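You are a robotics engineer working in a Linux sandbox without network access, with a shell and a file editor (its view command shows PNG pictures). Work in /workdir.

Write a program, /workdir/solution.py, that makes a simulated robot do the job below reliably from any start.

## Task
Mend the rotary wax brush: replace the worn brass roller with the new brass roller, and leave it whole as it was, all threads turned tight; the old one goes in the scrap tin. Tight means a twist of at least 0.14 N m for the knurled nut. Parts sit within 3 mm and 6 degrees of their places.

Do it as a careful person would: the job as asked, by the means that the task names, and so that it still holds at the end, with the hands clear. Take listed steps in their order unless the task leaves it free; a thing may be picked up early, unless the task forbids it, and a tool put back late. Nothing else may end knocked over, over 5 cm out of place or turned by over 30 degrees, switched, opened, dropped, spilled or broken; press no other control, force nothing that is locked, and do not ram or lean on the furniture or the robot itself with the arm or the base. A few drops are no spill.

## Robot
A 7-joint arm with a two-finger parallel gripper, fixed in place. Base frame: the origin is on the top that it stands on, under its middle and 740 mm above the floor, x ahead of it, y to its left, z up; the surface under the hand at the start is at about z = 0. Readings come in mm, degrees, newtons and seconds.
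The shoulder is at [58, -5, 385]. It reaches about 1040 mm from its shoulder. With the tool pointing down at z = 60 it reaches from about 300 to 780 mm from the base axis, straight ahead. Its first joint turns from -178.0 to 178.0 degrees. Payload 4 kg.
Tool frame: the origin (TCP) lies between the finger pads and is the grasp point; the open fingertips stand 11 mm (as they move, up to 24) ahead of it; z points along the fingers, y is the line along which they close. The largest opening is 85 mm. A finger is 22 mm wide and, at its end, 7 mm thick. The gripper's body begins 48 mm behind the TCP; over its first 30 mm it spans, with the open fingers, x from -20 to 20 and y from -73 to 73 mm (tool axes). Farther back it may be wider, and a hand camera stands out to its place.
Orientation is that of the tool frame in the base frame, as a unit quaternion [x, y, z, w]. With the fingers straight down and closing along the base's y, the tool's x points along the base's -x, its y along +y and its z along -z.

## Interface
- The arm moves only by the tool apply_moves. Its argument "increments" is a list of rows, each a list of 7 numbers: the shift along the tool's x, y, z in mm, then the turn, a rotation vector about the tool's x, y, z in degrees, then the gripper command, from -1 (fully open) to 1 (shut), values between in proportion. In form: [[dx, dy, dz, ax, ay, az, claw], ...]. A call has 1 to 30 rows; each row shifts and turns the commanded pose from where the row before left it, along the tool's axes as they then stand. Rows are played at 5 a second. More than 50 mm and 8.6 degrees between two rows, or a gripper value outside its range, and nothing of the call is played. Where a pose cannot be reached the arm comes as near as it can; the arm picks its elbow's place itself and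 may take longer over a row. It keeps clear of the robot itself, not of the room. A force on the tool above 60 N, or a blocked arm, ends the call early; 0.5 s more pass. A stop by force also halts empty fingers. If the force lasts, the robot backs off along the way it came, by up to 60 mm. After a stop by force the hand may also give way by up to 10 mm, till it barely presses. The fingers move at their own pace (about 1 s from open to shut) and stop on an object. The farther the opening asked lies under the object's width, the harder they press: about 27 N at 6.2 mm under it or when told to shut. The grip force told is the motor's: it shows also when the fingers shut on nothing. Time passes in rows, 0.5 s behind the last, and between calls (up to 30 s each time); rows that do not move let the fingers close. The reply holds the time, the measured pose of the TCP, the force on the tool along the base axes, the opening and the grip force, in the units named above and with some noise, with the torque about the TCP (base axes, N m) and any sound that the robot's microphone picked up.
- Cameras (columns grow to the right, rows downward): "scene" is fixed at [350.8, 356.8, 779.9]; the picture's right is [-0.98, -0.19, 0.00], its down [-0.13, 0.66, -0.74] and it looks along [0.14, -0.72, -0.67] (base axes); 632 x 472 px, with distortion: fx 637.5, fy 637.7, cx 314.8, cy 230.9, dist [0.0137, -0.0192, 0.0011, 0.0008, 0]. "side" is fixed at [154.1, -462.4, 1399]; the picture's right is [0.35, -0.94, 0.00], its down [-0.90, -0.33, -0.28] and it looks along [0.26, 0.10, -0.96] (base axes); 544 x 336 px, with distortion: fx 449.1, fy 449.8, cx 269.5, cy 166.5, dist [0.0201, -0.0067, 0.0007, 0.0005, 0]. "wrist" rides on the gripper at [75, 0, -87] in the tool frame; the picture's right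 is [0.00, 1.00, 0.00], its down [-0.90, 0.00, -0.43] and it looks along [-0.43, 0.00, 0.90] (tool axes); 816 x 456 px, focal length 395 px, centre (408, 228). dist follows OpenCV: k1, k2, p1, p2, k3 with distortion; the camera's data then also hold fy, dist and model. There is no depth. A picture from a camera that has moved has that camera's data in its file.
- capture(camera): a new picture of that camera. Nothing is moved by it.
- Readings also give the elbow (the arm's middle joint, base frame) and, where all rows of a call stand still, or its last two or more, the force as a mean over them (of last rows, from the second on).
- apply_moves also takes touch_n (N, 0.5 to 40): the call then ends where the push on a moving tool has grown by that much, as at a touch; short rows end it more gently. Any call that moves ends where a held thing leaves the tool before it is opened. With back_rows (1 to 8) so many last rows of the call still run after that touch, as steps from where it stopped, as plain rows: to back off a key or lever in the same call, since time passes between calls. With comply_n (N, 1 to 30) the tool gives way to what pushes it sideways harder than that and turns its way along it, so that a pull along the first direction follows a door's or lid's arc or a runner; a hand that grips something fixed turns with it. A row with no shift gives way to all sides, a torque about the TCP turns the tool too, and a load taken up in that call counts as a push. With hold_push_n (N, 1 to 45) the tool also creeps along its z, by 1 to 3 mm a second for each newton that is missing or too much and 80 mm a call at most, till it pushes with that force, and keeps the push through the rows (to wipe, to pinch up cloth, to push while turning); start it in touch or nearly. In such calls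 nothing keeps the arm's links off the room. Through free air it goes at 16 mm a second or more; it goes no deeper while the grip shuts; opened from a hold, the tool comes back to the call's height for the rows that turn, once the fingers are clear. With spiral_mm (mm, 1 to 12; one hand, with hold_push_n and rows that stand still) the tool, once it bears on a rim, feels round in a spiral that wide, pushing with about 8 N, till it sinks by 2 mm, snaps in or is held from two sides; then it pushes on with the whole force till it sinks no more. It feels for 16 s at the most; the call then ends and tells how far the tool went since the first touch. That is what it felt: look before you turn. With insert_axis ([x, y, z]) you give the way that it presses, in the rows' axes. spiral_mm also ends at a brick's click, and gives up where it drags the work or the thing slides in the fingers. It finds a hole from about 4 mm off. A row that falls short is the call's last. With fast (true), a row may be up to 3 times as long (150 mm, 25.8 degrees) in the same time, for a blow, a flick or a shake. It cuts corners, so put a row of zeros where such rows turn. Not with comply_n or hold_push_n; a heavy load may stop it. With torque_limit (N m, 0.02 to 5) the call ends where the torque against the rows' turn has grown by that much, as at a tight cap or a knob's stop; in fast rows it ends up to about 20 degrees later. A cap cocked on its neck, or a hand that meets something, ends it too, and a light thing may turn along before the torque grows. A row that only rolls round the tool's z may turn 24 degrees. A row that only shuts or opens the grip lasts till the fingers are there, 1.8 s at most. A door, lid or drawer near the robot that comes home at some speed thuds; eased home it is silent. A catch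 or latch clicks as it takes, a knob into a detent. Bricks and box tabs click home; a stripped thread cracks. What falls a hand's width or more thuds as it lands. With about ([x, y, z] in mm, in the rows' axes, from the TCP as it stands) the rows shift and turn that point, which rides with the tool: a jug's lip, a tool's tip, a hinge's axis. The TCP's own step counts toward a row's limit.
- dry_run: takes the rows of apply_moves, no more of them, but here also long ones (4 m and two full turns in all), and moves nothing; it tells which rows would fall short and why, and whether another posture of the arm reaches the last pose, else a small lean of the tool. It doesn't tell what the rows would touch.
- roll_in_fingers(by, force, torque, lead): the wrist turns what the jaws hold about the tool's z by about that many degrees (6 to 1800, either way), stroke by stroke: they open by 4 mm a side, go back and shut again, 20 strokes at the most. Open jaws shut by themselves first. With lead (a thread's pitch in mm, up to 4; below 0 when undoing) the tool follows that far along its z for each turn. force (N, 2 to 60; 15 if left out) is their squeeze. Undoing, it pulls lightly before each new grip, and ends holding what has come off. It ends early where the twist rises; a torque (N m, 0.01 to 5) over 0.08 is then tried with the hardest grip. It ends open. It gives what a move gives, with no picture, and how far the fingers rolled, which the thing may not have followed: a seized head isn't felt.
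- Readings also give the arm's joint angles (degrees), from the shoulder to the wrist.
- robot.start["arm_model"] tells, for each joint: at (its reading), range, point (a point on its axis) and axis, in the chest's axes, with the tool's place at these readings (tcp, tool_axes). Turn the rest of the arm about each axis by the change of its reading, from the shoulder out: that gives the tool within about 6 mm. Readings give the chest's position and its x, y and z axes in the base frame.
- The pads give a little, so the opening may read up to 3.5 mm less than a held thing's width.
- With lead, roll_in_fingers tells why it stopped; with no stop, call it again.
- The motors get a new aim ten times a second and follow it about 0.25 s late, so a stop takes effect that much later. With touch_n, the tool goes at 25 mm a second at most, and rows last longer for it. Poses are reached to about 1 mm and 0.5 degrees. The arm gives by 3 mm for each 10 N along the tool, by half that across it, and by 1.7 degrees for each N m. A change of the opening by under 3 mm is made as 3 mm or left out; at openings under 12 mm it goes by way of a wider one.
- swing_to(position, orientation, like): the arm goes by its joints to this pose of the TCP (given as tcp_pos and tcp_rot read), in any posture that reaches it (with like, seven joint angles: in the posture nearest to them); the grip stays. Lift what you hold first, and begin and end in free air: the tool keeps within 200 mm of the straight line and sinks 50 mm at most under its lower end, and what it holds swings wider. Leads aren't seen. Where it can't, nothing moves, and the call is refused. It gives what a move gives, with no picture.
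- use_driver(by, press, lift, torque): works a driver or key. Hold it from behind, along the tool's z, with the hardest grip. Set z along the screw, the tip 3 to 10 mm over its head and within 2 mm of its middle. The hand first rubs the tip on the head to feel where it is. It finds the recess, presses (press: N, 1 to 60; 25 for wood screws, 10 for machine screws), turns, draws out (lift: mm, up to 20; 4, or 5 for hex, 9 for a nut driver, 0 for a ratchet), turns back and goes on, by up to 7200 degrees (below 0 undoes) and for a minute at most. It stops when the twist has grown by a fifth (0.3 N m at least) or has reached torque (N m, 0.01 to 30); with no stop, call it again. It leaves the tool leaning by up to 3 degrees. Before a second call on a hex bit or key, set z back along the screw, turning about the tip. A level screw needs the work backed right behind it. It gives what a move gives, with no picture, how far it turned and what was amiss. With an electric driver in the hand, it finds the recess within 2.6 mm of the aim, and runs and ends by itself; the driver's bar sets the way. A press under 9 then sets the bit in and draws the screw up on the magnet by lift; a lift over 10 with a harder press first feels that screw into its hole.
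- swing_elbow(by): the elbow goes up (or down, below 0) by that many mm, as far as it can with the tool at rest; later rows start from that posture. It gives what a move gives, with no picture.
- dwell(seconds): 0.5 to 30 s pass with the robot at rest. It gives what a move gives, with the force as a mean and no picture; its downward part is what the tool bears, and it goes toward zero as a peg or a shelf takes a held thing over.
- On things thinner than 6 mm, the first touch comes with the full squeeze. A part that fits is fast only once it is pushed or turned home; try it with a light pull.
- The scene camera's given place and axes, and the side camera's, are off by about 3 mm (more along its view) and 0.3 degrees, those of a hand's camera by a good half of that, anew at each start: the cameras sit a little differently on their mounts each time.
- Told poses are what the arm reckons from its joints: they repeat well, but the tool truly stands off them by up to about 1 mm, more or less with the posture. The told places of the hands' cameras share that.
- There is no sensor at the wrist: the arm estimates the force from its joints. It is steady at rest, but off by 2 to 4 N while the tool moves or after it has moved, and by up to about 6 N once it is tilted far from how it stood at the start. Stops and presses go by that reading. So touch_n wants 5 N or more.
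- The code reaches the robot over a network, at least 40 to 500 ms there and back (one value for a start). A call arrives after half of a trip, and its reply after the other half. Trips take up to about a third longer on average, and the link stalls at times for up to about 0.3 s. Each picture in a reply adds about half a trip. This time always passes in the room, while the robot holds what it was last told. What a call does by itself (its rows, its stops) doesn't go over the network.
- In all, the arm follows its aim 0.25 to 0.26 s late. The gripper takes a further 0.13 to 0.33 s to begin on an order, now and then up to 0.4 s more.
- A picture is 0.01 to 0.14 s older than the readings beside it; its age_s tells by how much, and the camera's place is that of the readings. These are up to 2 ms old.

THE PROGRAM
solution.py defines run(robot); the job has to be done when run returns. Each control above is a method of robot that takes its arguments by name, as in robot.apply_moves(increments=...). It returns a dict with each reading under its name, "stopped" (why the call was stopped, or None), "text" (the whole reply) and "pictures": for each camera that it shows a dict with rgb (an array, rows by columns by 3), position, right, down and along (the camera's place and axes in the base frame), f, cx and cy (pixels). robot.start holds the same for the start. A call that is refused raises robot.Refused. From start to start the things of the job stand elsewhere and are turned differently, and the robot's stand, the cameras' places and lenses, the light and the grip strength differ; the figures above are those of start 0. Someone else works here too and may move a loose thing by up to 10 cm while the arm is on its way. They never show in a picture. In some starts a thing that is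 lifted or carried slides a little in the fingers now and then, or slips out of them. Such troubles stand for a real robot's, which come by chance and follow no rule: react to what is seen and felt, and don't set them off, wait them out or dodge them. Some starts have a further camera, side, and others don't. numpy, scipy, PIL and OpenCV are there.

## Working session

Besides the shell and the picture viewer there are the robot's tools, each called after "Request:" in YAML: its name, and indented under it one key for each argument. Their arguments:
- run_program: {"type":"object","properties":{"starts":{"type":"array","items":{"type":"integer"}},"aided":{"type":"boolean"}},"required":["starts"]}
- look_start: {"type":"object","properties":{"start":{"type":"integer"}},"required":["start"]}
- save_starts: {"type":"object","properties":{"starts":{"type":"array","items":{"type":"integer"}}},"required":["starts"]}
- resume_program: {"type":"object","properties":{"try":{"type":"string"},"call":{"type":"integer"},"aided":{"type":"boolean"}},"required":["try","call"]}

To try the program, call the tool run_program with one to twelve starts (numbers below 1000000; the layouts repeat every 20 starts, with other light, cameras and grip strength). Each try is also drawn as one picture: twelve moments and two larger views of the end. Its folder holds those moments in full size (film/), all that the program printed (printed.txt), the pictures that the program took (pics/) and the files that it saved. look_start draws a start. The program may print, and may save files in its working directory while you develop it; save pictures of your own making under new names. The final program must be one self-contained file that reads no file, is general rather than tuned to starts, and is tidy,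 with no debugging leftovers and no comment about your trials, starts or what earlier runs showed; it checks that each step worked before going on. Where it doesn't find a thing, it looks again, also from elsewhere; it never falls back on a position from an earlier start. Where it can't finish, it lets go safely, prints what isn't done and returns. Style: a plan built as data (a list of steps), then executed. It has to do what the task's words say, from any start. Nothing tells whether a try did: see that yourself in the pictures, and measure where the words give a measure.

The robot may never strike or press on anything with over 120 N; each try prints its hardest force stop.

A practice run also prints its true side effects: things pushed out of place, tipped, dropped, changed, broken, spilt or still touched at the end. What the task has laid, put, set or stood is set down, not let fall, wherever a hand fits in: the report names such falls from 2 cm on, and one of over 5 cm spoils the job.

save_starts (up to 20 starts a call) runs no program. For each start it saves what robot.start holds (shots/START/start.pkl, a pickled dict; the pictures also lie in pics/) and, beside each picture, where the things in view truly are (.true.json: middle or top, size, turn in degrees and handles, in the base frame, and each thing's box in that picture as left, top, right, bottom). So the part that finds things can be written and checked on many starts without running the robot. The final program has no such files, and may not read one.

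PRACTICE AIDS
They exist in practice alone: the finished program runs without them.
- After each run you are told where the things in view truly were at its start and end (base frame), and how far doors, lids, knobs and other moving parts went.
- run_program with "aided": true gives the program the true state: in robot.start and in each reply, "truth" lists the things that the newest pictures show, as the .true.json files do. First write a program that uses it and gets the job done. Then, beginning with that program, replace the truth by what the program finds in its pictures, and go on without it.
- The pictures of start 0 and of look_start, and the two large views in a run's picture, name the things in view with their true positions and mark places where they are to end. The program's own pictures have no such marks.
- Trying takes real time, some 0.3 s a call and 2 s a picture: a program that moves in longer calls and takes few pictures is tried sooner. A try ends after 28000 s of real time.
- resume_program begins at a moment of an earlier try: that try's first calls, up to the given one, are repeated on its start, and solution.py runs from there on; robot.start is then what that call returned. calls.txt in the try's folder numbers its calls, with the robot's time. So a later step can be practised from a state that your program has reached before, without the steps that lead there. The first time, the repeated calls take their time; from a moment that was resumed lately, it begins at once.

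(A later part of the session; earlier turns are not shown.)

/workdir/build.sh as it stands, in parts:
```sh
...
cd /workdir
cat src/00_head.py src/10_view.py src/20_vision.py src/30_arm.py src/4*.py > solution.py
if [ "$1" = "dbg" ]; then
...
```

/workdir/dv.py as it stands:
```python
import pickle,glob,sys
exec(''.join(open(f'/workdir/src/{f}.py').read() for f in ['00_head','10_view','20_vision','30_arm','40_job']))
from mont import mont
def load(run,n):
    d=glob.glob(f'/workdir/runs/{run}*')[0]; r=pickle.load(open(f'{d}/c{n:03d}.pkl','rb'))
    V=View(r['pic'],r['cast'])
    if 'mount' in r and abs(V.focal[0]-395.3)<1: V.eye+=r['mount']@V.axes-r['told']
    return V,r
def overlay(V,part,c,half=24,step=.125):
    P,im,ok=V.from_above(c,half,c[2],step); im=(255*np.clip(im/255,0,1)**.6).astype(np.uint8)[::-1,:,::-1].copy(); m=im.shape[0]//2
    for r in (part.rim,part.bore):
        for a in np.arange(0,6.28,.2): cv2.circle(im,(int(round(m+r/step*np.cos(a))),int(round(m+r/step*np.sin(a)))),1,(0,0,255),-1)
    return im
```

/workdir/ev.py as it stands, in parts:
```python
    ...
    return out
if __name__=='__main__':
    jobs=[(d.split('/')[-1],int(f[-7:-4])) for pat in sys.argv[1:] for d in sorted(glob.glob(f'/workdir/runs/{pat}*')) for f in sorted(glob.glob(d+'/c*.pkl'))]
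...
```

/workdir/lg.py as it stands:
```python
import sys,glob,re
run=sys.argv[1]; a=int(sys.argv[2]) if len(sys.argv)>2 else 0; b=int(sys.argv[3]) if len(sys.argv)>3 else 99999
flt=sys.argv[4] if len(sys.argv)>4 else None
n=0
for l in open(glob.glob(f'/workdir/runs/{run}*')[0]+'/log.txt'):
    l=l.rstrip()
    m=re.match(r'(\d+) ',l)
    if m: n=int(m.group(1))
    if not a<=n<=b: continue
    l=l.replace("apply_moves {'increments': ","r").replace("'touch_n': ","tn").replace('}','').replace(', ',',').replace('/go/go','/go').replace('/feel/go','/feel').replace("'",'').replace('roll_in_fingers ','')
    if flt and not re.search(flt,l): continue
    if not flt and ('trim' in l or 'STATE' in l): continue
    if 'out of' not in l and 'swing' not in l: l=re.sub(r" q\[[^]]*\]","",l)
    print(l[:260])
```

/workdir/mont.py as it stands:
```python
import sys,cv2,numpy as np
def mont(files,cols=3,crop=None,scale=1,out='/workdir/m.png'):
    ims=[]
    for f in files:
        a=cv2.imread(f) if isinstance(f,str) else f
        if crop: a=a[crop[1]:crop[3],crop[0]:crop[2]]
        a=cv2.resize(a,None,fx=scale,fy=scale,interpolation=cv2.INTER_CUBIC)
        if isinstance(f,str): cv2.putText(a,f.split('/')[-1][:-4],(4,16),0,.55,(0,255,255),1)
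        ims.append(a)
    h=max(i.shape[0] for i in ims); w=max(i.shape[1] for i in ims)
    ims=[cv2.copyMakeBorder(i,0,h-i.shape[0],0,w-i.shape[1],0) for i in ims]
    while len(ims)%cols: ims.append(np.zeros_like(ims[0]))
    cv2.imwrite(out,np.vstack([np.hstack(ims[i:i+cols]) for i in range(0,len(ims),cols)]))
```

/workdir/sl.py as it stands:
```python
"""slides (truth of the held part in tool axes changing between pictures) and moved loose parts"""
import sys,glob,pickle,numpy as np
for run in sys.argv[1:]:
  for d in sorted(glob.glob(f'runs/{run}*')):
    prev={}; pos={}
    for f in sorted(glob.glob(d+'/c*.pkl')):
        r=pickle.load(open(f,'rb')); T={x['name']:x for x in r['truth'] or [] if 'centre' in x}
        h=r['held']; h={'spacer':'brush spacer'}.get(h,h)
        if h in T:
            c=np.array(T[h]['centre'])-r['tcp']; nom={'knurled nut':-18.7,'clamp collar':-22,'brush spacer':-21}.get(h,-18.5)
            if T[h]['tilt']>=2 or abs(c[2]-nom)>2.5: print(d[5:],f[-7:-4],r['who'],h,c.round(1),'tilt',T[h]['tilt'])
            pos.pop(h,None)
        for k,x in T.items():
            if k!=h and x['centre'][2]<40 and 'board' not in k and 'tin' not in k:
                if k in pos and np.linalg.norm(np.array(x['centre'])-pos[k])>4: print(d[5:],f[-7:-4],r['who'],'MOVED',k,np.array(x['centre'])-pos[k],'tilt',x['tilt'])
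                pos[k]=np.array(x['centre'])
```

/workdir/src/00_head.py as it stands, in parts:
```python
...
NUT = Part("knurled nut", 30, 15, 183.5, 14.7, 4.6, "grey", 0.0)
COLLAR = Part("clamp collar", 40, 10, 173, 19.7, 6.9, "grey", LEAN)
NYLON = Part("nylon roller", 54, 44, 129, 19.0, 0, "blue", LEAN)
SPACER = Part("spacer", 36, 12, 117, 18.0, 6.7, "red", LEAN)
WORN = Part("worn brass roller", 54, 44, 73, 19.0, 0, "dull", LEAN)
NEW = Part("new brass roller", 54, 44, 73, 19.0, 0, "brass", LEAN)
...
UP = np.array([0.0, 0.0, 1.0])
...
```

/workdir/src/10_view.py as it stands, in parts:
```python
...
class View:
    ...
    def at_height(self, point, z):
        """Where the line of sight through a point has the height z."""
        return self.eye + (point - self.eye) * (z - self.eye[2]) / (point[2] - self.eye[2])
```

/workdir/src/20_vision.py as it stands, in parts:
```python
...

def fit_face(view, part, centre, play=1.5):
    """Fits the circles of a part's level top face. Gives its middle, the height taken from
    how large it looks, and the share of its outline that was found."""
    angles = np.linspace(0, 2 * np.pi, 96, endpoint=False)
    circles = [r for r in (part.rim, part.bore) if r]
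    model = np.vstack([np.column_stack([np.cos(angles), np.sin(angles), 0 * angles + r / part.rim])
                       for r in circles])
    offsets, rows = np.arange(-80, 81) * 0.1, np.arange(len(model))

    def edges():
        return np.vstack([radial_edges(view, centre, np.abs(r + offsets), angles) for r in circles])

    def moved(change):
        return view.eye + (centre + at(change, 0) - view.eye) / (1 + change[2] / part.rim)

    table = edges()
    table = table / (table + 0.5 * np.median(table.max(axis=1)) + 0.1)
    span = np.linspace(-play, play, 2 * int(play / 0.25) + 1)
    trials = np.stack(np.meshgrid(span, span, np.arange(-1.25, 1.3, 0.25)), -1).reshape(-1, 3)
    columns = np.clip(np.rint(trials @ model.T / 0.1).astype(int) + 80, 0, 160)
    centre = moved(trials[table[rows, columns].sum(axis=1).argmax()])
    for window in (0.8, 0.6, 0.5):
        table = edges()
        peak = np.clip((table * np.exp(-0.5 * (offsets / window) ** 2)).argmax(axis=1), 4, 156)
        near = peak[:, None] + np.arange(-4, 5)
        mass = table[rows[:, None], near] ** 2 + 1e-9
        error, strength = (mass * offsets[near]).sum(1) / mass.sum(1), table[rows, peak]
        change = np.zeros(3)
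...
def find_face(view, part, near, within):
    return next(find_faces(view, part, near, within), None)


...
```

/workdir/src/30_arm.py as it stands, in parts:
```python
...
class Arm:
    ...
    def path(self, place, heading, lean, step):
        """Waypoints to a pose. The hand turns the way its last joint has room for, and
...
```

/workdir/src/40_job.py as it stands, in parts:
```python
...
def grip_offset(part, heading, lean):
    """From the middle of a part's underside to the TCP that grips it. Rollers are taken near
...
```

```bash
cd /workdir; python3 lg.py 014_start8 214 240 | cut -c1-250; echo; python3 lg.py 014_start8 258 270 | cut -c1-250; python3 sl.py 014
```

```text
214 t583.5 fit/go r4 p[519.3,261.4,225.0] F[0.2,-0.7,-0.1] o70.5/0.1 e705 a0.1
215 fit CAP new(520,260,95,-54,0) spacer(520,259,123,-177,0) nylon(520,260,151,-178,0) handle(520,260,102,-179,0)
   # seen_on_shaft nylon roller [-0.47,-0.35,173.0]
== fit the collar (call 215)
216 t586.0 fit/pick_up/fingers r1 p[519.1,261.7,224.6] F[-0.4,-0.9,-0.7] o56.4/0.1 e704 a0.2
   # best_heading -30.0 37.02
   # best_heading -40.0 31.92
   # best_heading -30.0 -288.04
217 t588.2 fit/pick_up/travel/go r6 p[298.2,198.1,224.3] F[0.0,-0.3,0.3] o56.4/0.0 e751 a0.4
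218 t589.9 fit/pick_up/travel/go r4 p[298.6,199.1,99.1] F[1.2,-2.5,-0.6] o56.4/0.0 e615 a0.2
219 fit/pick_up CAP
220 t591.7 fit/pick_up/reach_round/go r1 p[298.4,199.1,99.6] F[1.2,-2.5,-0.6] o56.4/0.1 e616 a0.3
222 t596.5 fit/pick_up/reach_round/feel r14,tn7.0 p[299.3,196.8,32.6] F[-0.2,-0.1,1.2] o56.4/0.2 e522 a0.2
223 fit/pick_up CAP
224 t599.5 fit/pick_up/shut_on/fingers r1 p[299.3,196.8,32.7] F[-0.2,-0.1,1.2] o39.5/33.5 e522 a0.3
225 fit/pick_up/shut_on/now_holds/see_held CAP collar(305,194,10,-128,0)
   # find_face clamp near [304.2,194.2,15.0] -> [0.18,0.25,1.64]
   # see_held True [-0.0,-0.0,0.0] 1.01 [-5.12,2.33,27.7]
226 t601.3 fit/pick_up/go r2 p[299.3,197.2,47.5] F[0.2,-1.7,-0.1] o39.5/33.2 e540 a0.3
227 fit/see_held CAP collar(305,194,25,-128,0)
   # find_face clamp near [304.4,194.9,29.8] -> [-0.12,-0.4,1.42]
   # see_held True [0.01,-0.01,0.0] 1.01 [-5.02,2.73,27.9]
   # best_heading -30.0 44.0
228 t604.6 fit/travel/go r6 p[299.5,195.9,242.1] F[0.5,-1.0,-1.0] o39.5/33.4 q[100,26,30,132,42,41,-138] e760 a0.3 ["out of reach,approached as far as the arm can: row 6 (row 6: the arm would meet the robots body; short by 21.0 mm and 0.0 degrees)"]
   # RAISED Trouble the arm stopped on its way: out of reach
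229 t605.7 recover/go r4,tn25.0 p[299.2,196.2,241.8] F[0.4,-0.9,-1.0] o39.5/33.0 q[100,26,30,132,42,41,-137] e760 a0.1 ["out of reach,approached as far as the arm can: row 1 (row 1: the arm would meet the robots body; short by 5.0 mm and 0.0 degrees)
230 t606.8 recover/go r4 p[299.2,196.2,241.8] F[0.4,-1.0,-1.0] o39.5/33.4 q[100,26,30,132,42,41,-137] e760 a0.1 ["out of reach,approached as far as the arm can: row 1 (row 1: the arm would meet the robots body; short by 40.0 mm and 0.0 degrees)"]
231 t607.9 recover/go r7 p[299.7,197.2,242.7] F[0.1,-0.6,-0.3] o39.5/33.3 q[100,26,30,132,42,42,-137] e761 a0.2 ["out of reach,approached as far as the arm can: row 1 (row 1: the arm would meet the robots body; short by 38.0 mm and 0.0 degrees)"]
== fit the collar (call 231)
232 fit/see_held CAP collar(305,194,220,-128,0)
   # find_face clamp near [304.7,194.6,224.8] -> [0.08,-0.14,1.18]
   # see_held False [-0.03,0.03,0.0] 1.01 [-5.06,2.77,27.61]
233 t609.5 fit/park/go r2 p[299.7,197.1,242.6] F[0.0,-0.6,-0.3] o39.5/32.8 q[100,26,30,132,42,42,-137] e761 a0.2 ["out of reach,approached as far as the arm can: row 1 (row 1: the arm would meet the robots body; short by 25.0 mm and 0.0 degrees)"]
   # RAISED Trouble the arm stopped on its way: out of reach
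234 t610.6 recover/go r4,tn25.0 p[299.6,197.1,242.6] F[0.1,-0.6,-0.3] o39.5/33.8 q[100,26,30,132,42,42,-137] e761 a0.1 ["out of reach,approached as far as the arm can: row 1 (row 1: the arm would meet the robots body; short by 5.0 mm and 0.0 degrees)
235 t611.7 recover/go r4 p[299.7,197.1,242.6] F[0.0,-0.6,-0.3] o39.5/33.3 q[100,26,30,132,42,42,-137] e761 a0.1 ["out of reach,approached as far as the arm can: row 1 (row 1: the arm would meet the robots body; short by 39.0 mm and 0.0 degrees)"]
236 t612.7 recover/go r7 p[299.7,197.1,242.6] F[0.1,-0.6,-0.3] o39.5/32.9 q[100,26,30,132,42,42,-137] e761 a0.1 ["out of reach,approached as far as the arm can: row 1 (row 1: the arm would meet the robots body; short by 39.0 mm and 0.0 degrees)"]
== fit the collar (call 236)
237 fit/see_held CAP
   # find_face clamp near [304.7,194.3,225.0] -> [0.2,-0.15,-0.73]
   # see_held False [0.13,-0.27,-0.0] 1.01 [-5.23,2.95,27.44]
238 t614.4 fit/park/go r2 p[299.6,197.1,242.6] F[0.1,-0.7,-0.3] o39.5/32.9 q[100,26,30,132,42,42,-137] e761 a0.1 ["out of reach,approached as far as the arm can: row 1 (row 1: the arm would meet the robots body; short by 25.0 mm and 0.0 degrees)"]
   # RAISED Trouble the arm stopped on its way: out of reach
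239 t615.5 recover/go r4,tn25.0 p[299.7,197.1,242.6] F[0.1,-0.6,-0.3] o39.5/33.3 q[100,26,30,132,42,42,-137] e761 a0.1 ["out of reach,approached as far as the arm can: row 1 (row 1: the arm would meet the robots body; short by 5.0 mm and 0.0 degrees)
240 t616.5 recover/go r4 p[299.7,197.1,242.6] F[0.1,-0.6,-0.3] o39.5/33.0 q[100,26,30,132,42,42,-137] e761 a0.1 ["out of reach,approached as far as the arm can: row 1 (row 1: the arm would meet the robots body; short by 39.0 mm and 0.0 degrees)"]

258 t634.6 give_up/recover/go r4,tn25.0 p[299.6,197.1,242.6] F[0.1,-0.6,-0.3] o39.5/33.1 q[100,26,30,132,42,42,-137] e761 a0.1 ["out of reach,approached as far as the arm can: row 1 (row 1: the arm would meet the robots body; short by 5.0 mm and 0.0 
259 t635.7 give_up/recover/go r4 p[299.6,197.1,242.6] F[0.1,-0.6,-0.4] o39.5/33.3 q[100,26,30,132,42,42,-137] e761 a0.1 ["out of reach,approached as far as the arm can: row 1 (row 1: the arm would meet the robots body; short by 39.0 mm and 0.0 degree
260 t636.8 give_up/recover/go r7 p[299.7,197.1,242.6] F[0.1,-0.6,-0.4] o39.5/32.9 q[100,26,30,132,42,42,-137] e761 a0.1 ["out of reach,approached as far as the arm can: row 1 (row 1: the arm would meet the robots body; short by 39.0 mm and 0.0 degree
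261 t637.9 give_up/park/go r2 p[299.6,197.1,242.6] F[0.0,-0.7,-0.4] o39.5/33.4 q[100,26,30,132,42,42,-137] e761 a0.1 ["out of reach,approached as far as the arm can: row 1 (row 1: the arm would meet the robots body; short by 25.0 mm and 0.0 degrees)"
262 t639.0 give_up/recover/go r4,tn25.0 p[299.6,197.1,242.6] F[0.1,-0.7,-0.4] o39.5/33.3 q[100,26,30,132,42,42,-137] e761 a0.0 ["out of reach,approached as far as the arm can: row 1 (row 1: the arm would meet the robots body; short by 5.0 mm and 0.0 
263 t640.1 give_up/recover/go r4 p[299.7,197.1,242.6] F[0.1,-0.6,-0.4] o39.5/33.0 q[100,26,30,132,42,42,-137] e761 a0.1 ["out of reach,approached as far as the arm can: row 1 (row 1: the arm would meet the robots body; short by 39.0 mm and 0.0 degree
264 t641.1 give_up/recover/go r7 p[299.6,197.1,242.6] F[0.1,-0.6,-0.4] o39.5/33.4 q[100,26,30,132,42,42,-137] e761 a0.1 ["out of reach,approached as far as the arm can: row 1 (row 1: the arm would meet the robots body; short by 39.0 mm and 0.0 degree
265 t642.2 give_up/withdraw/go r6 p[299.7,197.1,242.6] F[0.1,-0.6,-0.3] o39.5/33.6 q[100,26,30,132,42,42,-137] e761 a0.1 ["out of reach,approached as far as the arm can: row 1 (row 1: the arm would meet the robots body; short by 13.0 mm and 0.0 degre
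266 t643.3 give_up/recover/go r4,tn25.0 p[299.6,197.1,242.6] F[0.1,-0.6,-0.4] o39.5/33.0 q[100,26,30,132,42,42,-137] e761 a0.1 ["out of reach,approached as far as the arm can: row 1 (row 1: the arm would meet the robots body; short by 5.0 mm and 0.0 
267 t644.4 give_up/recover/go r4 p[299.6,197.1,242.6] F[0.1,-0.7,-0.4] o39.5/33.7 q[100,26,30,132,42,42,-137] e761 a0.0 ["out of reach,approached as far as the arm can: row 1 (row 1: the arm would meet the robots body; short by 39.0 mm and 0.0 degree
268 t645.6 give_up/recover/go r7 p[299.7,197.1,242.6] F[0.1,-0.6,-0.4] o39.5/33.5 q[100,26,30,132,42,42,-137] e761 a0.1 ["out of reach,approached as far as the arm can: row 1 (row 1: the arm would meet the robots body; short by 39.0 mm and 0.0 degree
014_start14 255 tighten/start_nut/pick_up MOVED knurled nut [82. -1.  0.] tilt 0
014_start14 257 tighten/start_nut/pick_up MOVED knurled nut [14. -1.  0.] tilt 0
014_start31 105 park/see_held brush spacer [  1.    6.7 -25.7] tilt 0
```

```bash
cd /workdir && python3 lg.py 014_start14 72 100 | cut -c1-200; echo; python3 lg.py 014_start24 96 114 | cut -c1-200
```

```text
72 t328.9 lift_off/go r2 p[470.1,309.8,199.4] F[-2.4,-1.3,1.9] o70.4/0.0 e615 a0.2
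73 lift_off CAP
   # seen_on_shaft nylon roller [-0.28,0.33,173.0]
   # hexagon_turn 2.9 0.34
74 t330.6 lift_off/reach_round/go r1 p[470.0,309.5,199.4] F[-1.8,-1.6,1.7] o70.4/0.1 e616 a0.1
75 t332.8 lift_off/reach_round/feel r6,tn7.0 p[470.4,310.4,168.2] F[-2.4,-1.4,0.8] o70.4/0.0 e599 a0.2
78 t337.6 lift_off/shut_on/fingers r1 p[469.9,310.3,169.1] F[-1.9,-1.6,1.1] o53.7/25.1 e600 a0.2
79 lift_off/shut_on/now_holds/see_held CAP
   # find_face nylon near [470.0,310.5,173.0] -> [0.04,-0.16,-0.8]
   # see_held True [-0.0,0.0,0.0] 0.99 [-0.17,0.01,40.1]
80 t342.5 lift_off/pull_off/feel r16,tn25.0 p[470.3,310.4,246.0] F[-1.8,-0.6,-1.2] o53.7/24.7 e639 a0.2
81 t344.6 park/go r2 p[470.9,309.9,291.6] F[-1.4,-0.3,-1.7] o53.7/24.4 e657 a0.2
82 park/see_held CAP spacer(470,310,123,-179,0) nylon(471,310,274,-179,0)
   # find_face nylon near [471.1,309.9,295.5] -> [-0.23,0.23,-0.79]
   # see_held True [0.01,0.01,-0.0] 0.99 [0.05,-0.21,40.11]
   # free_spot [254.31,242.62,5.0] -20.0
83 t348.8 park/travel/go r7 p[254.6,242.6,292.3] F[0.1,0.1,0.0] o53.7/25.3 e785 a0.2
84 t351.0 park/travel/go r5 p[255.5,242.8,94.4] F[-0.6,-0.4,-0.9] o53.7/25.2 e636 a0.2
85 t353.5 park/set_down/feel r9,tn7.0 p[255.2,242.6,61.2] F[-0.7,-0.6,0.2] o53.7/24.8 q[109,61,27,131,62,15,-175] e586 a0.3 ["out of reach,approached as far as the arm can: row 8 (row 8: the arm would
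   # RAISED Trouble the nylon roller met something on its way down
86 t358.6 recover/go r21,tn25.0 p[253.7,242.3,164.0] F[-0.2,-1.6,-1.0] o53.7/25.2 e699 a0.6
87 t364.6 recover/go r20,tn25.0 p[252.5,241.9,262.1] F[-1.7,1.0,-2.4] o53.7/25.2 e774 a0.5
== take the nylon roller off (call 87)
88 t365.7 park/go r1 p[251.3,242.1,292.4] F[0.4,-0.3,-0.5] o53.7/25.3 e785 a0.6
90 park/see_held CAP nylon(256,243,274,-129,1)
   # find_face nylon near [256.1,243.1,296.0] -> [-0.07,-0.15,-1.02]
   # see_held True [-0.05,0.0,0.0] 0.99 [0.3,0.05,40.39]
   # free_spot [374.31,332.62,5.0] -30.0
91 t370.6 park/travel/go r4 p[373.4,332.9,293.3] F[0.0,-0.3,0.5] o53.7/24.7 e743 a0.5
92 t372.5 park/travel/go r5 p[375.6,333.4,95.9] F[-0.7,-1.2,-1.3] o53.7/25.0 e628 a0.4
93 t375.4 park/set_down/feel r9,tn7.0 p[374.8,333.5,52.5] F[-1.0,-0.2,-0.7] o53.7/24.8 e592 a0.4
94 t378.0 park/set_down/feel r9,tn6.0 p[375.0,333.8,45.4] F[-1.4,-1.5,1.0] o53.7/25.1 e585 a0.4 [stopped in row 9: TOUCH]
95 t379.7 park/set_down/let_go/fingers r1 p[375.0,333.8,45.3] F[-1.0,-1.3,0.3] o70.4/0.1 e585 a0.0
96 t381.4 park/set_down/go r3 p[375.2,333.3,99.8] F[-2.1,0.7,-0.7] o70.4/0.1 e631 a0.1
97 park/set_down CAP nylon(375,334,27,-139,0)
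== take the spacer off (call 97)
   # best_heading -30.0 44.0
98 t383.9 lift_off/fingers r1 p[375.1,333.4,99.5] F[-2.0,0.6,-0.8] o52.4/0.1 e631 a0.1
99 t386.5 lift_off/travel/go r5 p[375.7,334.4,261.1] F[-0.7,-0.2,-0.1] o52.4/0.2 e729 a0.1
100 t388.8 lift_off/travel/go r3 p[464.4,314.0,262.5] F[-1.0,-0.2,-0.6] o52.4/0.0 e722 a0.2

96 t342.4 lift_off/reach_round/feel r10,tn7.0 p[484.0,-248.8,143.0] F[0.1,-0.8,1.5] o52.4/0.1 e621 a0.2
99 t346.4 lift_off/shut_on/fingers r1 p[484.9,-248.2,144.6] F[-0.2,-1.1,1.4] o36.1/31.1 e622 a0.4
100 lift_off/shut_on/now_holds/see_held CAP spacer(481,-255,123,136,0)
   # find_face spacer near [481.4,-254.1,129.0] -> [-0.14,-0.4,-1.93]
   # see_held True [0.0,-0.0,0.0] 0.99 [3.58,6.2,27.6]
101 t351.1 lift_off/pull_off/feel r18,tn25.0 p[484.6,-248.8,233.9] F[1.1,-1.1,0.4] o36.1/31.4 e675 a0.4
102 t352.2 park/go r2 p[483.6,-249.1,293.1] F[0.1,-1.1,0.7] o36.1/31.4 e702 a0.4
103 park/see_held CAP spacer(480,-256,271,136,0)
   # find_face spacer near [480.0,-255.3,277.5] -> [0.44,-0.13,-2.62]
   # see_held True [-0.11,0.34,0.0] 0.99 [3.05,6.2,27.57]
   # free_spot [280.48,-149.21,5.0] -110.0
104 t355.1 park/travel/go r6 p[282.1,-142.5,292.7] F[0.7,-1.2,1.3] o26.8/0.2 e788 a0.3 [heard: thud,stopped in row 6: the held thing left the tool]
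   # RAISED Trouble the spacer is not in the fingers
105 t356.4 recover/note_loss/let_go/fingers r1 p[282.0,-142.6,292.7] F[0.8,-0.7,1.3] o51.7/0.1 e788 a0.2
== take the spacer off (call 105)
106 t357.9 locate/fingers r1 p[282.0,-142.6,292.7] F[0.8,-0.7,1.3] o85.1/0.0 e788 a0.2
107 t358.9 locate/overviews/go r1 p[282.2,-142.4,321.9] F[-0.4,-0.4,0.2] o85.1/0.1 e796 a0.2
108 t361.9 locate/overviews/swing swing_to {position: [397.28,-211.34,400.0] p[396.9,-211.3,400.1] F[0.3,0.1,0.1] o85.1/0.0 q[-22,17,0,90,14,80,-116] e787 a35.0
109 t362.8 locate/overviews/swing/go r1 p[398.1,-211.6,400.0] F[0.3,0.3,-0.3] o85.1/0.1 q[-22,17,0,89,14,80,-117] e787 a0.6
110 locate/overviews CAP spacer(262,-144,11,159,0)
== put the worn roller in the tin (call 110)
111 t374.8 scrap/review/overviews/swing swing_to {position: [527.76,-325.37,400.0] p[528.2,-325.1,400.0] F[0.3,0.5,-0.7] o85.1/0.1 q[-43,36,-1,59,-14,85,89] e725 a179.9
112 t375.7 scrap/review/overviews/swing/go r1 p[527.1,-325.3,399.0] F[0.5,0.1,-0.1] o85.1/0.1 q[-44,36,-1,59,-15,85,89] e724 a0.3
113 scrap/review/overviews CAP
   # find_tin [621.5,-380.5,40.0] 135.0
   # best_heading 40.0 43.9
114 t378.4 scrap/lift_off/fingers r1 p[527.0,-325.4,399.4] F[0.4,0.1,0.0] o70.4/0.1 e725 a0.2
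```

```bash
cd /workdir && grep -h -B1 "swing_elbow" runs/014_start{13,14,17,32}/log.txt | grep -v '^--' | sed -E 's/^([0-9]+) t([0-9.]+) [^ ]+ ([a-z_]+) (\{[^}]*\}).* (q\[[^]]*\]) (e[0-9]+) (a[0-9.]+).*/\1 \2 \3 \4 \5 \6 \7/' | sed 's/, /,/g' | head -36; grep -c swing_elbow runs/014*/log.txt | tr '\n' ' '; python3 - <<'E'
import glob,cv2,sys
sys.path.insert(0,'/workdir')
from mont import mont
ims=[]
for s in range(20):
    f=glob.glob(f'/workdir/shots/{s}/pics/*side.png')
    if f:
        a=cv2.resize(cv2.imread(f[0]),(408,252)); cv2.putText(a,str(s),(4,20),0,.7,(0,255,255),2); ims.append(a)
mont(ims[:12],4)
E
```

```text
10 14.8 apply_moves {'increments': 8} q[-54,43,-39,92,32,55,10] e694 a0.6
11 16.4 swing_elbow {'by': 27.58} q[-42,38,-17,93,14,51,24] e716 a0.4
37 242.2 apply_moves {'increments': 7} q[-61,42,-47,80,32,72,131] e698 a0.4
38 244.1 swing_elbow {'by': 36.17} q[-46,35,-17,80,11,66,147] e729 a0.4
84 307.7 apply_moves {'increments': 8} q[35,48,54,88,1,73,-108] e663 a0.2
85 309.7 swing_elbow {'by': 49.24} q[17,40,20,87,22,77,-129] e707 a0.2
158 425.3 apply_moves {'increments': 9} q[-30,56,-37,68,52,102,-153] e622 a0.7
159 427.0 swing_elbow {'by': 31.11} q[-19,51,-11,68,36,93,-143] e648 a0.4
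242 538.3 apply_moves {'increments': 7} q[-63,45,-37,84,26,55,25] e684 a0.1
243 539.9 swing_elbow {'by': 25.17} q[-51,41,-15,84,7,52,39] e705 a0.1
11 22.4 apply_moves {'increments': 8} q[63,45,44,90,-34,60,-66] e679 a0.4
12 24.5 swing_elbow {'by': 32.15} q[48,40,18,89,-14,54,-82] e707 a0.3
35 255.5 apply_moves {'increments': 5} q[16,43,-50,81,33,72,128] e697 a0.1
36 257.9 swing_elbow {'by': 39.61} q[34,34,-15,82,9,65,146] e733 a0.4
61 306.4 apply_moves {'increments': 7} q[88,42,40,90,8,78,-124] e693 a0.4
62 308.4 swing_elbow {'by': 25.37} q[73,38,14,90,21,81,-138] e715 a0.3
250 663.3 apply_moves {'increments': 7} q[10,41,-47,101,36,39,1] e704 a0.4
251 665.7 swing_elbow {'by': 38.39} q[29,33,-16,102,1,33,30] e738 a0.4
11 24.1 apply_moves {'increments': 8} q[-62,47,49,89,-39,62,-52] e668 a0.4
12 26.0 swing_elbow {'by': 40.93} q[-78,40,20,88,-16,54,-70] e704 a0.4
45 264.0 apply_moves {'increments': 6} q[-139,47,-43,94,-14,46,97] e676 a0.4
46 266.0 swing_elbow {'by': 39.5} q[-122,39,-13,95,-40,55,118] e711 a0.4
82 314.7 apply_moves {'increments': 7} q[-43,40,47,89,-9,45,-49] e706 a0.6
83 316.4 swing_elbow {'by': 27.83} q[-57,35,22,89,14,46,-69] e729 a0.5
93 332.1 apply_moves {'increments': 3} q[-44,46,40,89,14,57,-103] e673 a0.4
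94 333.6 swing_elbow {'by': 24.9} q[-56,43,20,88,30,62,-116] e693 a0.2
171 465.0 apply_moves {'increments': 4} q[-35,35,48,131,48,18,-121] e726 a0.2
172 466.9 swing_elbow {'by': 28.97} q[-53,29,22,131,68,31,-141] e751 a0.2
183 482.3 apply_moves {'increments': 4} q[-105,56,-68,101,86,95,-138] e622 a0.4
184 484.8 swing_elbow {'by': 108.27} q[-78,36,-17,102,62,60,-127] e725 a0.3
220 536.5 apply_moves {'increments': 8} q[-136,33,-59,129,61,19,-28] e742 a0.4
221 540.2 swing_elbow {'by': 39.65} q[-113,22,-24,130,-19,11,50] e777 a0.4
222 542.5 apply_moves {'increments': 8} q[-156,46,-62,131,-3,19,88] e683 a0.3
223 545.6 swing_elbow {'by': 74.15} q[-126,29,-16,132,-60,39,146] e753 a0.5
11 26.1 apply_moves {'increments': 8} q[-62,38,52,109,-38,52,-46] e715 a0.3
12 27.9 swing_elbow {'by': 34.16} q[-77,32,28,108,-20,45,-62] e742 a0.3
runs/014_start13/log.txt:5 runs/014_start14/log.txt:4 runs/014_start15/log.txt:5 runs/014_start16/log.txt:7 runs/014_start17/log.txt:8 runs/014_start18/log.txt:8 runs/014_start19/log.txt:2 runs/014_start24/log.txt:4 runs/014_start26/log.txt:5 runs/014_start31/log.txt:8 runs/014_start32/log.txt:5 runs/014_start8/log.txt:4 
```

View /workdir/m.png

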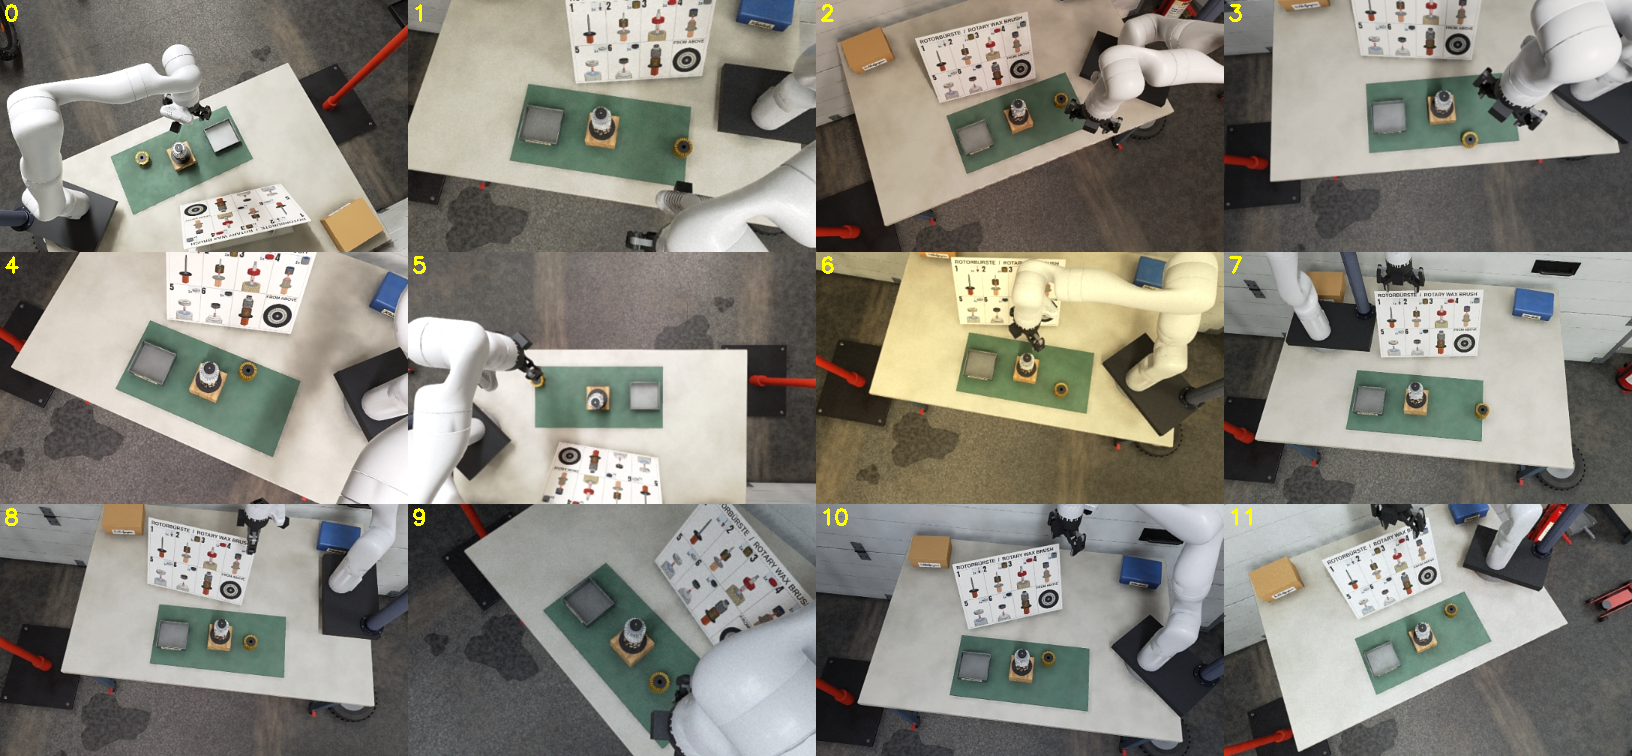

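```bash
cd /workdir && python3 lg.py 014_start16 249 258 'CAP|see_held|find_face' | cut -c1-200; echo; grep -h "# see_held" runs/014*/log.txt | python3 -c "
import sys,re,numpy as np
R=[]
for l in sys.stdin:
    m=re.match(r'\s+# see_held (\w+) \[([^]]*)\] ([\d.]+)',l)
    if m: R.append([m.group(1)=='True',*map(float,m.group(2).split(',')),float(m.group(3))])
    else: print(l)
R=np.array(R); d=np.hypot(R[:,1],R[:,2]); print(len(R),np.sort(d)[-25:].round(2)); print(R[R[:,0]==0].round(2)); print(R[:,4].min(),R[:,4].max())
"; grep -h -A1 "see_held CAP" runs/014*/log.txt | grep "find_face" | grep None | head
```

```text
249 tighten/start_nut/pick_up CAP
251 tighten/start_nut/pick_up/shut_on/now_holds/see_held CAP nut(414,-385,13,17,0)
   # find_face knurled near [414.0,-386.4,20.0] -> [-0.08,0.89,-0.43]
   # see_held True [-0.0,0.0,0.0] 1.0 [-0.31,-0.19,26.7]
253 tighten/start_nut/see_held CAP nut(415,-386,27,17,0)
   # find_face knurled near [414.9,-385.7,35.2] -> [-1.38,-0.94,-1.66]
   # see_held True [0.22,0.53,0.0] 1.0 [0.1,0.23,26.88]
257 tighten/start_nut/see_held CAP nut(410,-254,220,-44,0)
   # find_face knurled near [409.6,-253.8,227.6] -> [-1.29,0.85,-2.23]
   # see_held False [0.02,1.17,2.54] 1.0 [1.27,-0.65,28.67]

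337 [ 0.68  0.69  0.71  0.71  0.72  0.75  0.75  0.81  0.93  0.99  1.06  1.17
  1.27  1.32  1.34  1.37  1.61  5.21  5.98  6.15  7.08  7.08  8.33  8.49
 11.77]
[[  0.     0.06  -0.38  -3.65   0.95]
 [  0.     0.03  -0.39  -3.53   0.95]
 [  0.    -1.59   4.96  -5.76   0.96]
 [  0.     3.31   7.64   4.61   1.06]
 [  0.     0.23   1.25   6.32   1.  ]
 [  0.     0.16   0.34  -0.     1.  ]
 [  0.    -0.67   5.94  -3.24   0.97]
 [  0.     0.02   0.59   3.89   1.01]
 [  0.    -0.12   0.65   4.44   1.01]
 [  0.    -0.08   0.37   3.29   1.01]
 [  0.    -0.08   0.41   3.94   1.01]
 [  0.     0.02   1.17   2.54   1.  ]
 [  0.     0.02   1.34   2.93   1.  ]
 [  0.     0.15   0.7    0.     1.  ]
 [  0.     0.12  -0.53  -4.23   0.95]
 [  0.     0.04  -0.5   -3.95   0.95]
 [  0.     0.06   0.29   2.96   1.  ]
 [  0.    -0.42  -0.9    0.     0.98]
 [  0.    -0.47  -0.95   0.     0.98]
 [  0.    -0.02  -0.45  -3.64   0.96]
 [  0.    -0.03  -0.4   -3.41   0.96]
 [  0.     0.13  -1.6   -7.3    0.96]
 [  0.    -0.22  -1.35  -5.91   0.96]
 [  0.     0.5    1.22   4.63   0.99]
 [  0.    -3.29   7.83  -0.     0.99]
 [  0.    -2.28   5.71  -0.     1.  ]
 [  0.    -3.93 -11.09  -5.61   0.93]
 [  0.     0.12  -0.92  -2.94   0.98]
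 [  0.     0.02  -0.     0.     0.98]
 [  0.    -2.16   6.74   2.92   0.98]
 [  0.    -2.18   6.74   3.18   0.98]
 [  0.    -0.16   0.79   3.53   1.01]
 [  0.    -0.03   0.03   0.     1.01]
 [  0.     0.13  -0.27  -0.     1.01]
 [  0.     0.11  -0.26  -0.     1.01]
 [  0.    -0.02   0.02   0.     1.01]
 [  0.    -0.02   0.02   0.     1.01]]
0.93 1.06
```

```bash
cd /workdir && cat > sh.py <<'E'
import sys,glob,re
for run in sys.argv[1:]:
  for d in sorted(glob.glob(f'runs/{run}*')):
    L=open(d+'/log.txt').read().split('\n')
    for i,l in enumerate(L):
        m=re.match(r'\s+# see_held (\w+) (\[[^]]*\]|None) (\S+)',l)
        if m and (m.group(1)=='False' or abs(float(m.group(3))-1)>.025):
            print(d[5:],' '.join(L[i-2].split()[:2]).replace('/see_held','').replace('shut_on/now_holds','REF'),L[i-1].split()[2],m.group(1),m.group(2).replace(' ',''),m.group(3))
E
python3 sh.py 014
```

```text
014_start13 251 tighten/start_nut/pick_up/REF knurled True [-0.0,-0.0,0.0] 0.95
014_start13 253 tighten/start_nut knurled False [0.06,-0.38,-3.65] 0.95
014_start13 256 tighten/start_nut/park knurled False [0.03,-0.39,-3.53] 0.95
014_start14 31 unscrew/now_holds knurled True [0.0,0.0,0.0] 0.97
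014_start14 34 park knurled True [0.07,0.08,-0.0] 0.97
014_start14 108 lift_off/REF spacer True [-0.0,0.0,0.0] 0.96
014_start14 111 park spacer False [-1.59,4.96,-5.76] 0.96
014_start14 134 scrap/lift_off/REF worn True [-0.0,0.0,0.0] 1.06
014_start14 136 scrap worn False [3.31,7.64,4.61] 1.06
014_start14 187 fit/pick_up/REF spacer True [0.0,0.0,0.0] 0.97
014_start14 189 fit spacer True [0.04,0.16,0.0] 0.97
014_start14 193 fit spacer True [0.19,0.02,-0.0] 0.97
014_start14 266 tighten/start_nut knurled False [0.23,1.25,6.32] 1.0
014_start14 268 tighten/start_nut/park knurled False [0.16,0.34,-0.0] 1.0
014_start15 104 lift_off/REF spacer True [0.0,0.0,0.0] 0.97
014_start15 107 park spacer False [-0.67,5.94,-3.24] 0.97
014_start15 258 tighten/start_nut knurled False [0.02,0.59,3.89] 1.01
014_start15 260 tighten/start_nut/park knurled False [-0.12,0.65,4.44] 1.01
014_start15 277 tighten/start_nut knurled False [-0.08,0.37,3.29] 1.01
014_start15 279 tighten/start_nut/park knurled False [-0.08,0.41,3.94] 1.01
014_start15 294 tighten/start_nut/pick_up/REF knurled True [0.0,-0.0,0.0] 0.97
014_start15 296 tighten/start_nut knurled True [-0.22,0.15,0.0] 0.97
014_start15 301 tighten/start_nut knurled True [-0.24,0.15,0.0] 0.97
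014_start16 226 fit/pick_up/REF clamp True [0.0,-0.0,0.0] 1.03
014_start16 228 fit clamp True [-0.03,0.0,0.0] 1.03
014_start16 232 fit clamp True [-0.24,-0.64,0.0] 1.03
014_start16 257 tighten/start_nut knurled False [0.02,1.17,2.54] 1.0
014_start16 259 tighten/start_nut knurled False [0.02,1.34,2.93] 1.0
014_start16 261 tighten/start_nut/park knurled False [0.15,0.7,0.0] 1.0
014_start17 31 unscrew/now_holds knurled True [-0.0,0.0,0.0] 0.97
014_start17 34 park knurled True [0.04,0.06,-0.0] 0.97
014_start17 256 tighten/start_nut/pick_up/REF knurled True [0.0,-0.0,0.0] 0.95
014_start17 258 tighten/start_nut knurled False [0.12,-0.53,-4.23] 0.95
014_start17 260 tighten/start_nut/park knurled False [0.04,-0.5,-3.95] 0.95
014_start18 102 park spacer False [0.06,0.29,2.96] 1.0
014_start18 179 fit spacer False [-0.42,-0.9,0.0] 0.98
014_start18 181 fit/park spacer False [-0.47,-0.95,0.0] 0.98
014_start26 257 tighten/start_nut/pick_up/REF knurled True [0.0,0.0,0.0] 0.96
014_start26 259 tighten/start_nut knurled False [-0.02,-0.45,-3.64] 0.96
014_start26 261 tighten/start_nut/park knurled False [-0.03,-0.4,-3.41] 0.96
014_start26 276 tighten/start_nut/pick_up/REF knurled True [-0.0,0.0,0.0] 0.96
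014_start26 278 tighten/start_nut knurled False [0.13,-1.6,-7.3] 0.96
014_start26 280 tighten/start_nut/park knurled False [-0.22,-1.35,-5.91] 0.96
014_start31 34 unscrew/now_holds knurled True [0.0,0.0,0.0] 0.97
014_start31 37 park knurled True [-0.01,0.14,-0.0] 0.97
014_start31 105 park spacer False [0.5,1.22,4.63] 0.99
014_start31 135 scrap worn False [-3.29,7.83,-0.0] 0.99
014_start32 31 unscrew/now_holds knurled True [0.0,-0.0,0.0] 0.97
014_start32 34 park knurled True [0.01,-0.0,-0.0] 0.97
014_start32 101 park spacer False [-2.28,5.71,-0.0] 1.0
014_start32 122 scrap/lift_off/REF worn True [-0.0,0.0,0.0] 0.93
014_start32 124 scrap worn False [-3.93,-11.09,-5.61] 0.93
014_start32 247 tighten/start_nut knurled False [0.12,-0.92,-2.94] 0.98
014_start32 249 tighten/start_nut/park knurled False [0.02,-0.0,0.0] 0.98
014_start32 266 tighten/start_nut knurled False [-2.16,6.74,2.92] 0.98
014_start32 268 tighten/start_nut/park knurled False [-2.18,6.74,3.18] 0.98
014_start8 32 unscrew/now_holds knurled True [-0.0,0.0,0.0] 0.97
014_start8 35 park knurled True [0.16,0.05,0.0] 0.97
014_start8 101 park spacer False [-0.16,0.79,3.53] 1.01
014_start8 232 fit clamp False [-0.03,0.03,0.0] 1.01
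014_start8 237 fit clamp False [0.13,-0.27,-0.0] 1.01
014_start8 242 fit clamp False [0.11,-0.26,-0.0] 1.01
014_start8 247 fit clamp False [-0.02,0.02,0.0] 1.01
014_start8 252 fit clamp False [-0.02,0.02,0.0] 1.01
```

```bash
cd /workdir && cat > ov.py <<'E'
from dv import *
P={p.name:p for p in (NUT,COLLAR,NYLON,SPACER,WORN,NEW)}
def held_face(V,r):
    p=P[r['held']]; T={x['name']:x for x in r['truth'] or [] if 'centre' in x}; n={'spacer':'brush spacer'}.get(p.name,p.name)
    top=np.array(T[n]['centre'])+[0,0,p.height/2] if n in T else r['tcp']-grip_offset(p,np.degrees(np.arctan2(r['axes'][0,1],-r['axes'][1,1])),p.lean)+p.height*UP
    return p,top,find_face(V,p,top,16)
if __name__=='__main__':
    ims=[]
    for a in sys.argv[1:]:
        run,n=a.split(':'); V,r=load(run,int(n)); p,top,f=held_face(V,r)
        im=cv2.resize(overlay(V,p,top if f is None else f,27),(270,270)); cv2.putText(im,f"{a[9:]} {None if f is None else (f-top).round(1)}",(2,14),0,.45,(0,255,255),1); ims.append(im)
    mont(ims,6)
E
python3 ov.py 014_start13:251 014_start13:253 014_start14:264 014_start14:266 014_start15:256 014_start15:258 014_start26:276 014_start26:278 014_start32:264 014_start32:266 014_start16:251 014_start16:257 014_start14:108 014_start14:111 014_start14:134 014_start14:136 014_start32:122 014_start32:124
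```

```text
(no output)
```

View /workdir/m.png

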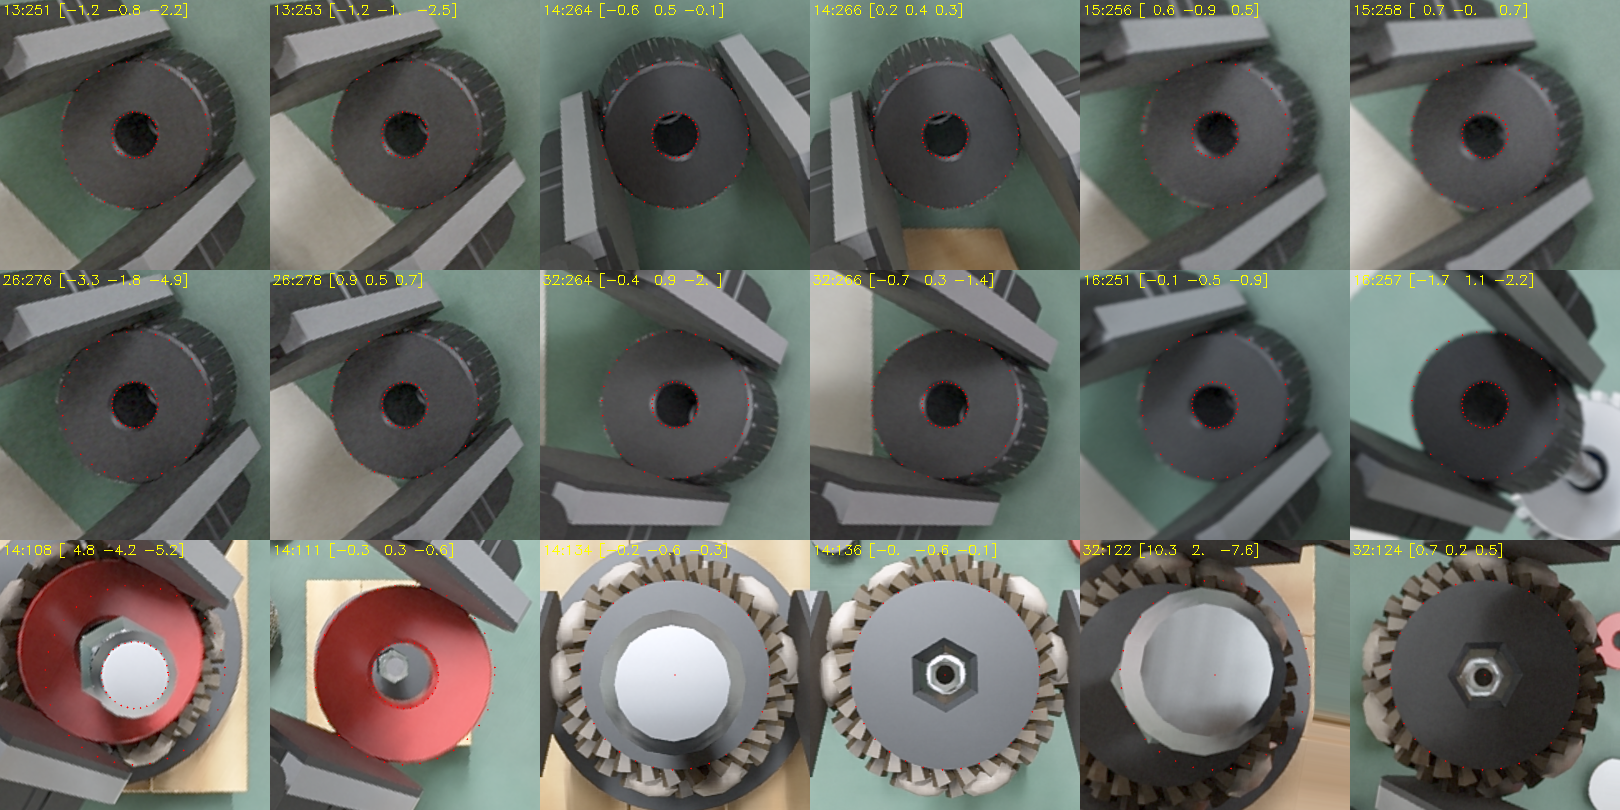

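```bash
cd /workdir && python3 - <<'E'
def sub(s,a,b):
    assert s.count(a)==1,(s.count(a),a); return s.replace(a,b)
p='src/20_vision.py'; s=open(p).read()
s=sub(s,'''def fit_face(view, part, centre, play=1.5):
    """Fits the circles of a part's level top face. Gives its middle, the height taken from
    how large it looks, and the share of its outline that was found."""
''','''def fit_face(view, part, centre, keep_height=False):
    """Fits the circles of a part's level top face. Gives its middle, with the height taken
    from how large it looks unless that is to be kept, and the share of its outline found."""
''')
s=sub(s,'''    model = np.vstack([np.column_stack([np.cos(angles), np.sin(angles), 0 * angles + r / part.rim])
''','''    growth = 0.0 if keep_height else 1.0
    model = np.vstack([np.column_stack([np.cos(angles), np.sin(angles), 0 * angles + growth * r / part.rim])
''')
s=sub(s,'''    span = np.linspace(-play, play, 2 * int(play / 0.25) + 1)
    trials = np.stack(np.meshgrid(span, span, np.arange(-1.25, 1.3, 0.25)), -1).reshape(-1, 3)
''','''    span = np.linspace(-1.5, 1.5, 13)
    trials = np.stack(np.meshgrid(span, span, growth * span[1:-1]), -1).reshape(-1, 3)
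''')
open(p,'w').write(s)
E
cat > t6.py <<'E'
from ov import *
import collections
out=collections.defaultdict(list)
for d in sorted(glob.glob('/workdir/runs/014*')):
    run=d.split('/')[-1]; ref=None
    for f in sorted(glob.glob(d+'/c*.pkl')):
        n=int(f[-7:-4]); V,r=load(run,n)
        if not r['held']: ref=None; continue
        if 'pick_up/shut_on' not in r['who'] and ref is None: continue
        p,top,face=held_face(V,r)
        z=r['tcp'][2]-grip_offset(p,0,p.lean)[2]+p.height
        c,share=fit_face(V,p,V.at_height(face,z),True); seen=V.axes@(c-V.eye)
        if ref is not None:
            e=np.linalg.norm(seen*ref[2]/seen[2]-ref); out[p.name].append(e)
            if e>.55 or abs(face[2]-z)>4: print(run,n,p.name,round(e,2),round(face[2]-z,1),round(share,2))
        else: ref=seen
for k,v in out.items(): print(k,len(v),np.percentile(v,[50,90]).round(2))
E
python3 t6.py
```

```text
014_start14 193 spacer 0.42 -4.4 0.51
014_start15 166 new brass roller 0.63 -1.8 0.68
014_start15 191 spacer 0.69 -1.5 0.68
014_start15 236 clamp collar 0.95 0.2 0.68
014_start15 258 knurled nut 0.83 -0.2 0.77
014_start15 260 knurled nut 0.83 -3.2 0.74
014_start15 279 knurled nut 1.03 -4.8 0.6
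014_start15 296 knurled nut 0.63 -5.0 0.65
014_start15 301 knurled nut 0.48 -4.7 0.57
014_start16 257 knurled nut 0.73 -3.3 0.57
014_start16 259 knurled nut 0.83 -3.5 0.61
014_start16 261 knurled nut 0.79 -2.7 0.67
014_start16 282 knurled nut 0.75 -2.2 0.77
014_start17 181 spacer 0.66 -1.7 0.75
014_start17 260 knurled nut 0.82 -2.2 0.75
014_start17 277 knurled nut 0.8 -2.0 0.7
014_start18 181 spacer 0.95 -2.6 0.61
014_start18 202 spacer 1.02 -2.9 0.67
014_start18 248 clamp collar 0.69 0.5 0.7
014_start18 270 knurled nut 0.63 -0.5 0.81
014_start19 153 new brass roller 0.68 -2.2 0.58
014_start19 182 spacer 0.83 -0.9 0.77
014_start19 229 clamp collar 0.62 -0.1 0.74
014_start19 252 knurled nut 0.75 -2.3 0.74
014_start24 181 spacer 0.79 -2.3 0.77
014_start24 252 knurled nut 8.43 -2.6 0.76
014_start24 256 knurled nut 8.91 -2.1 0.72
014_start26 183 spacer 0.86 -1.7 0.68
014_start26 187 spacer 1.07 -2.0 0.69
014_start26 297 knurled nut 0.59 -1.7 0.74
014_start31 167 new brass roller 0.61 -1.9 0.69
014_start31 188 spacer 1.03 -3.4 0.74
014_start31 192 spacer 0.17 -4.1 0.69
014_start31 215 nylon roller 0.6 -1.6 0.67
014_start32 176 spacer 0.62 -2.2 0.72
014_start32 180 spacer 0.99 -2.5 0.62
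014_start32 266 knurled nut 0.74 -1.9 0.65
014_start32 268 knurled nut 0.69 -2.4 0.7
014_start32 285 knurled nut 0.76 -2.0 0.69
014_start8 156 new brass roller 0.55 -1.6 0.77
new brass roller 24 [0.15 0.59]
spacer 26 [0.43 1.01]
nylon roller 24 [0.04 0.15]
clamp collar 28 [0.06 0.55]
knurled nut 44 [0.32 0.83]
```

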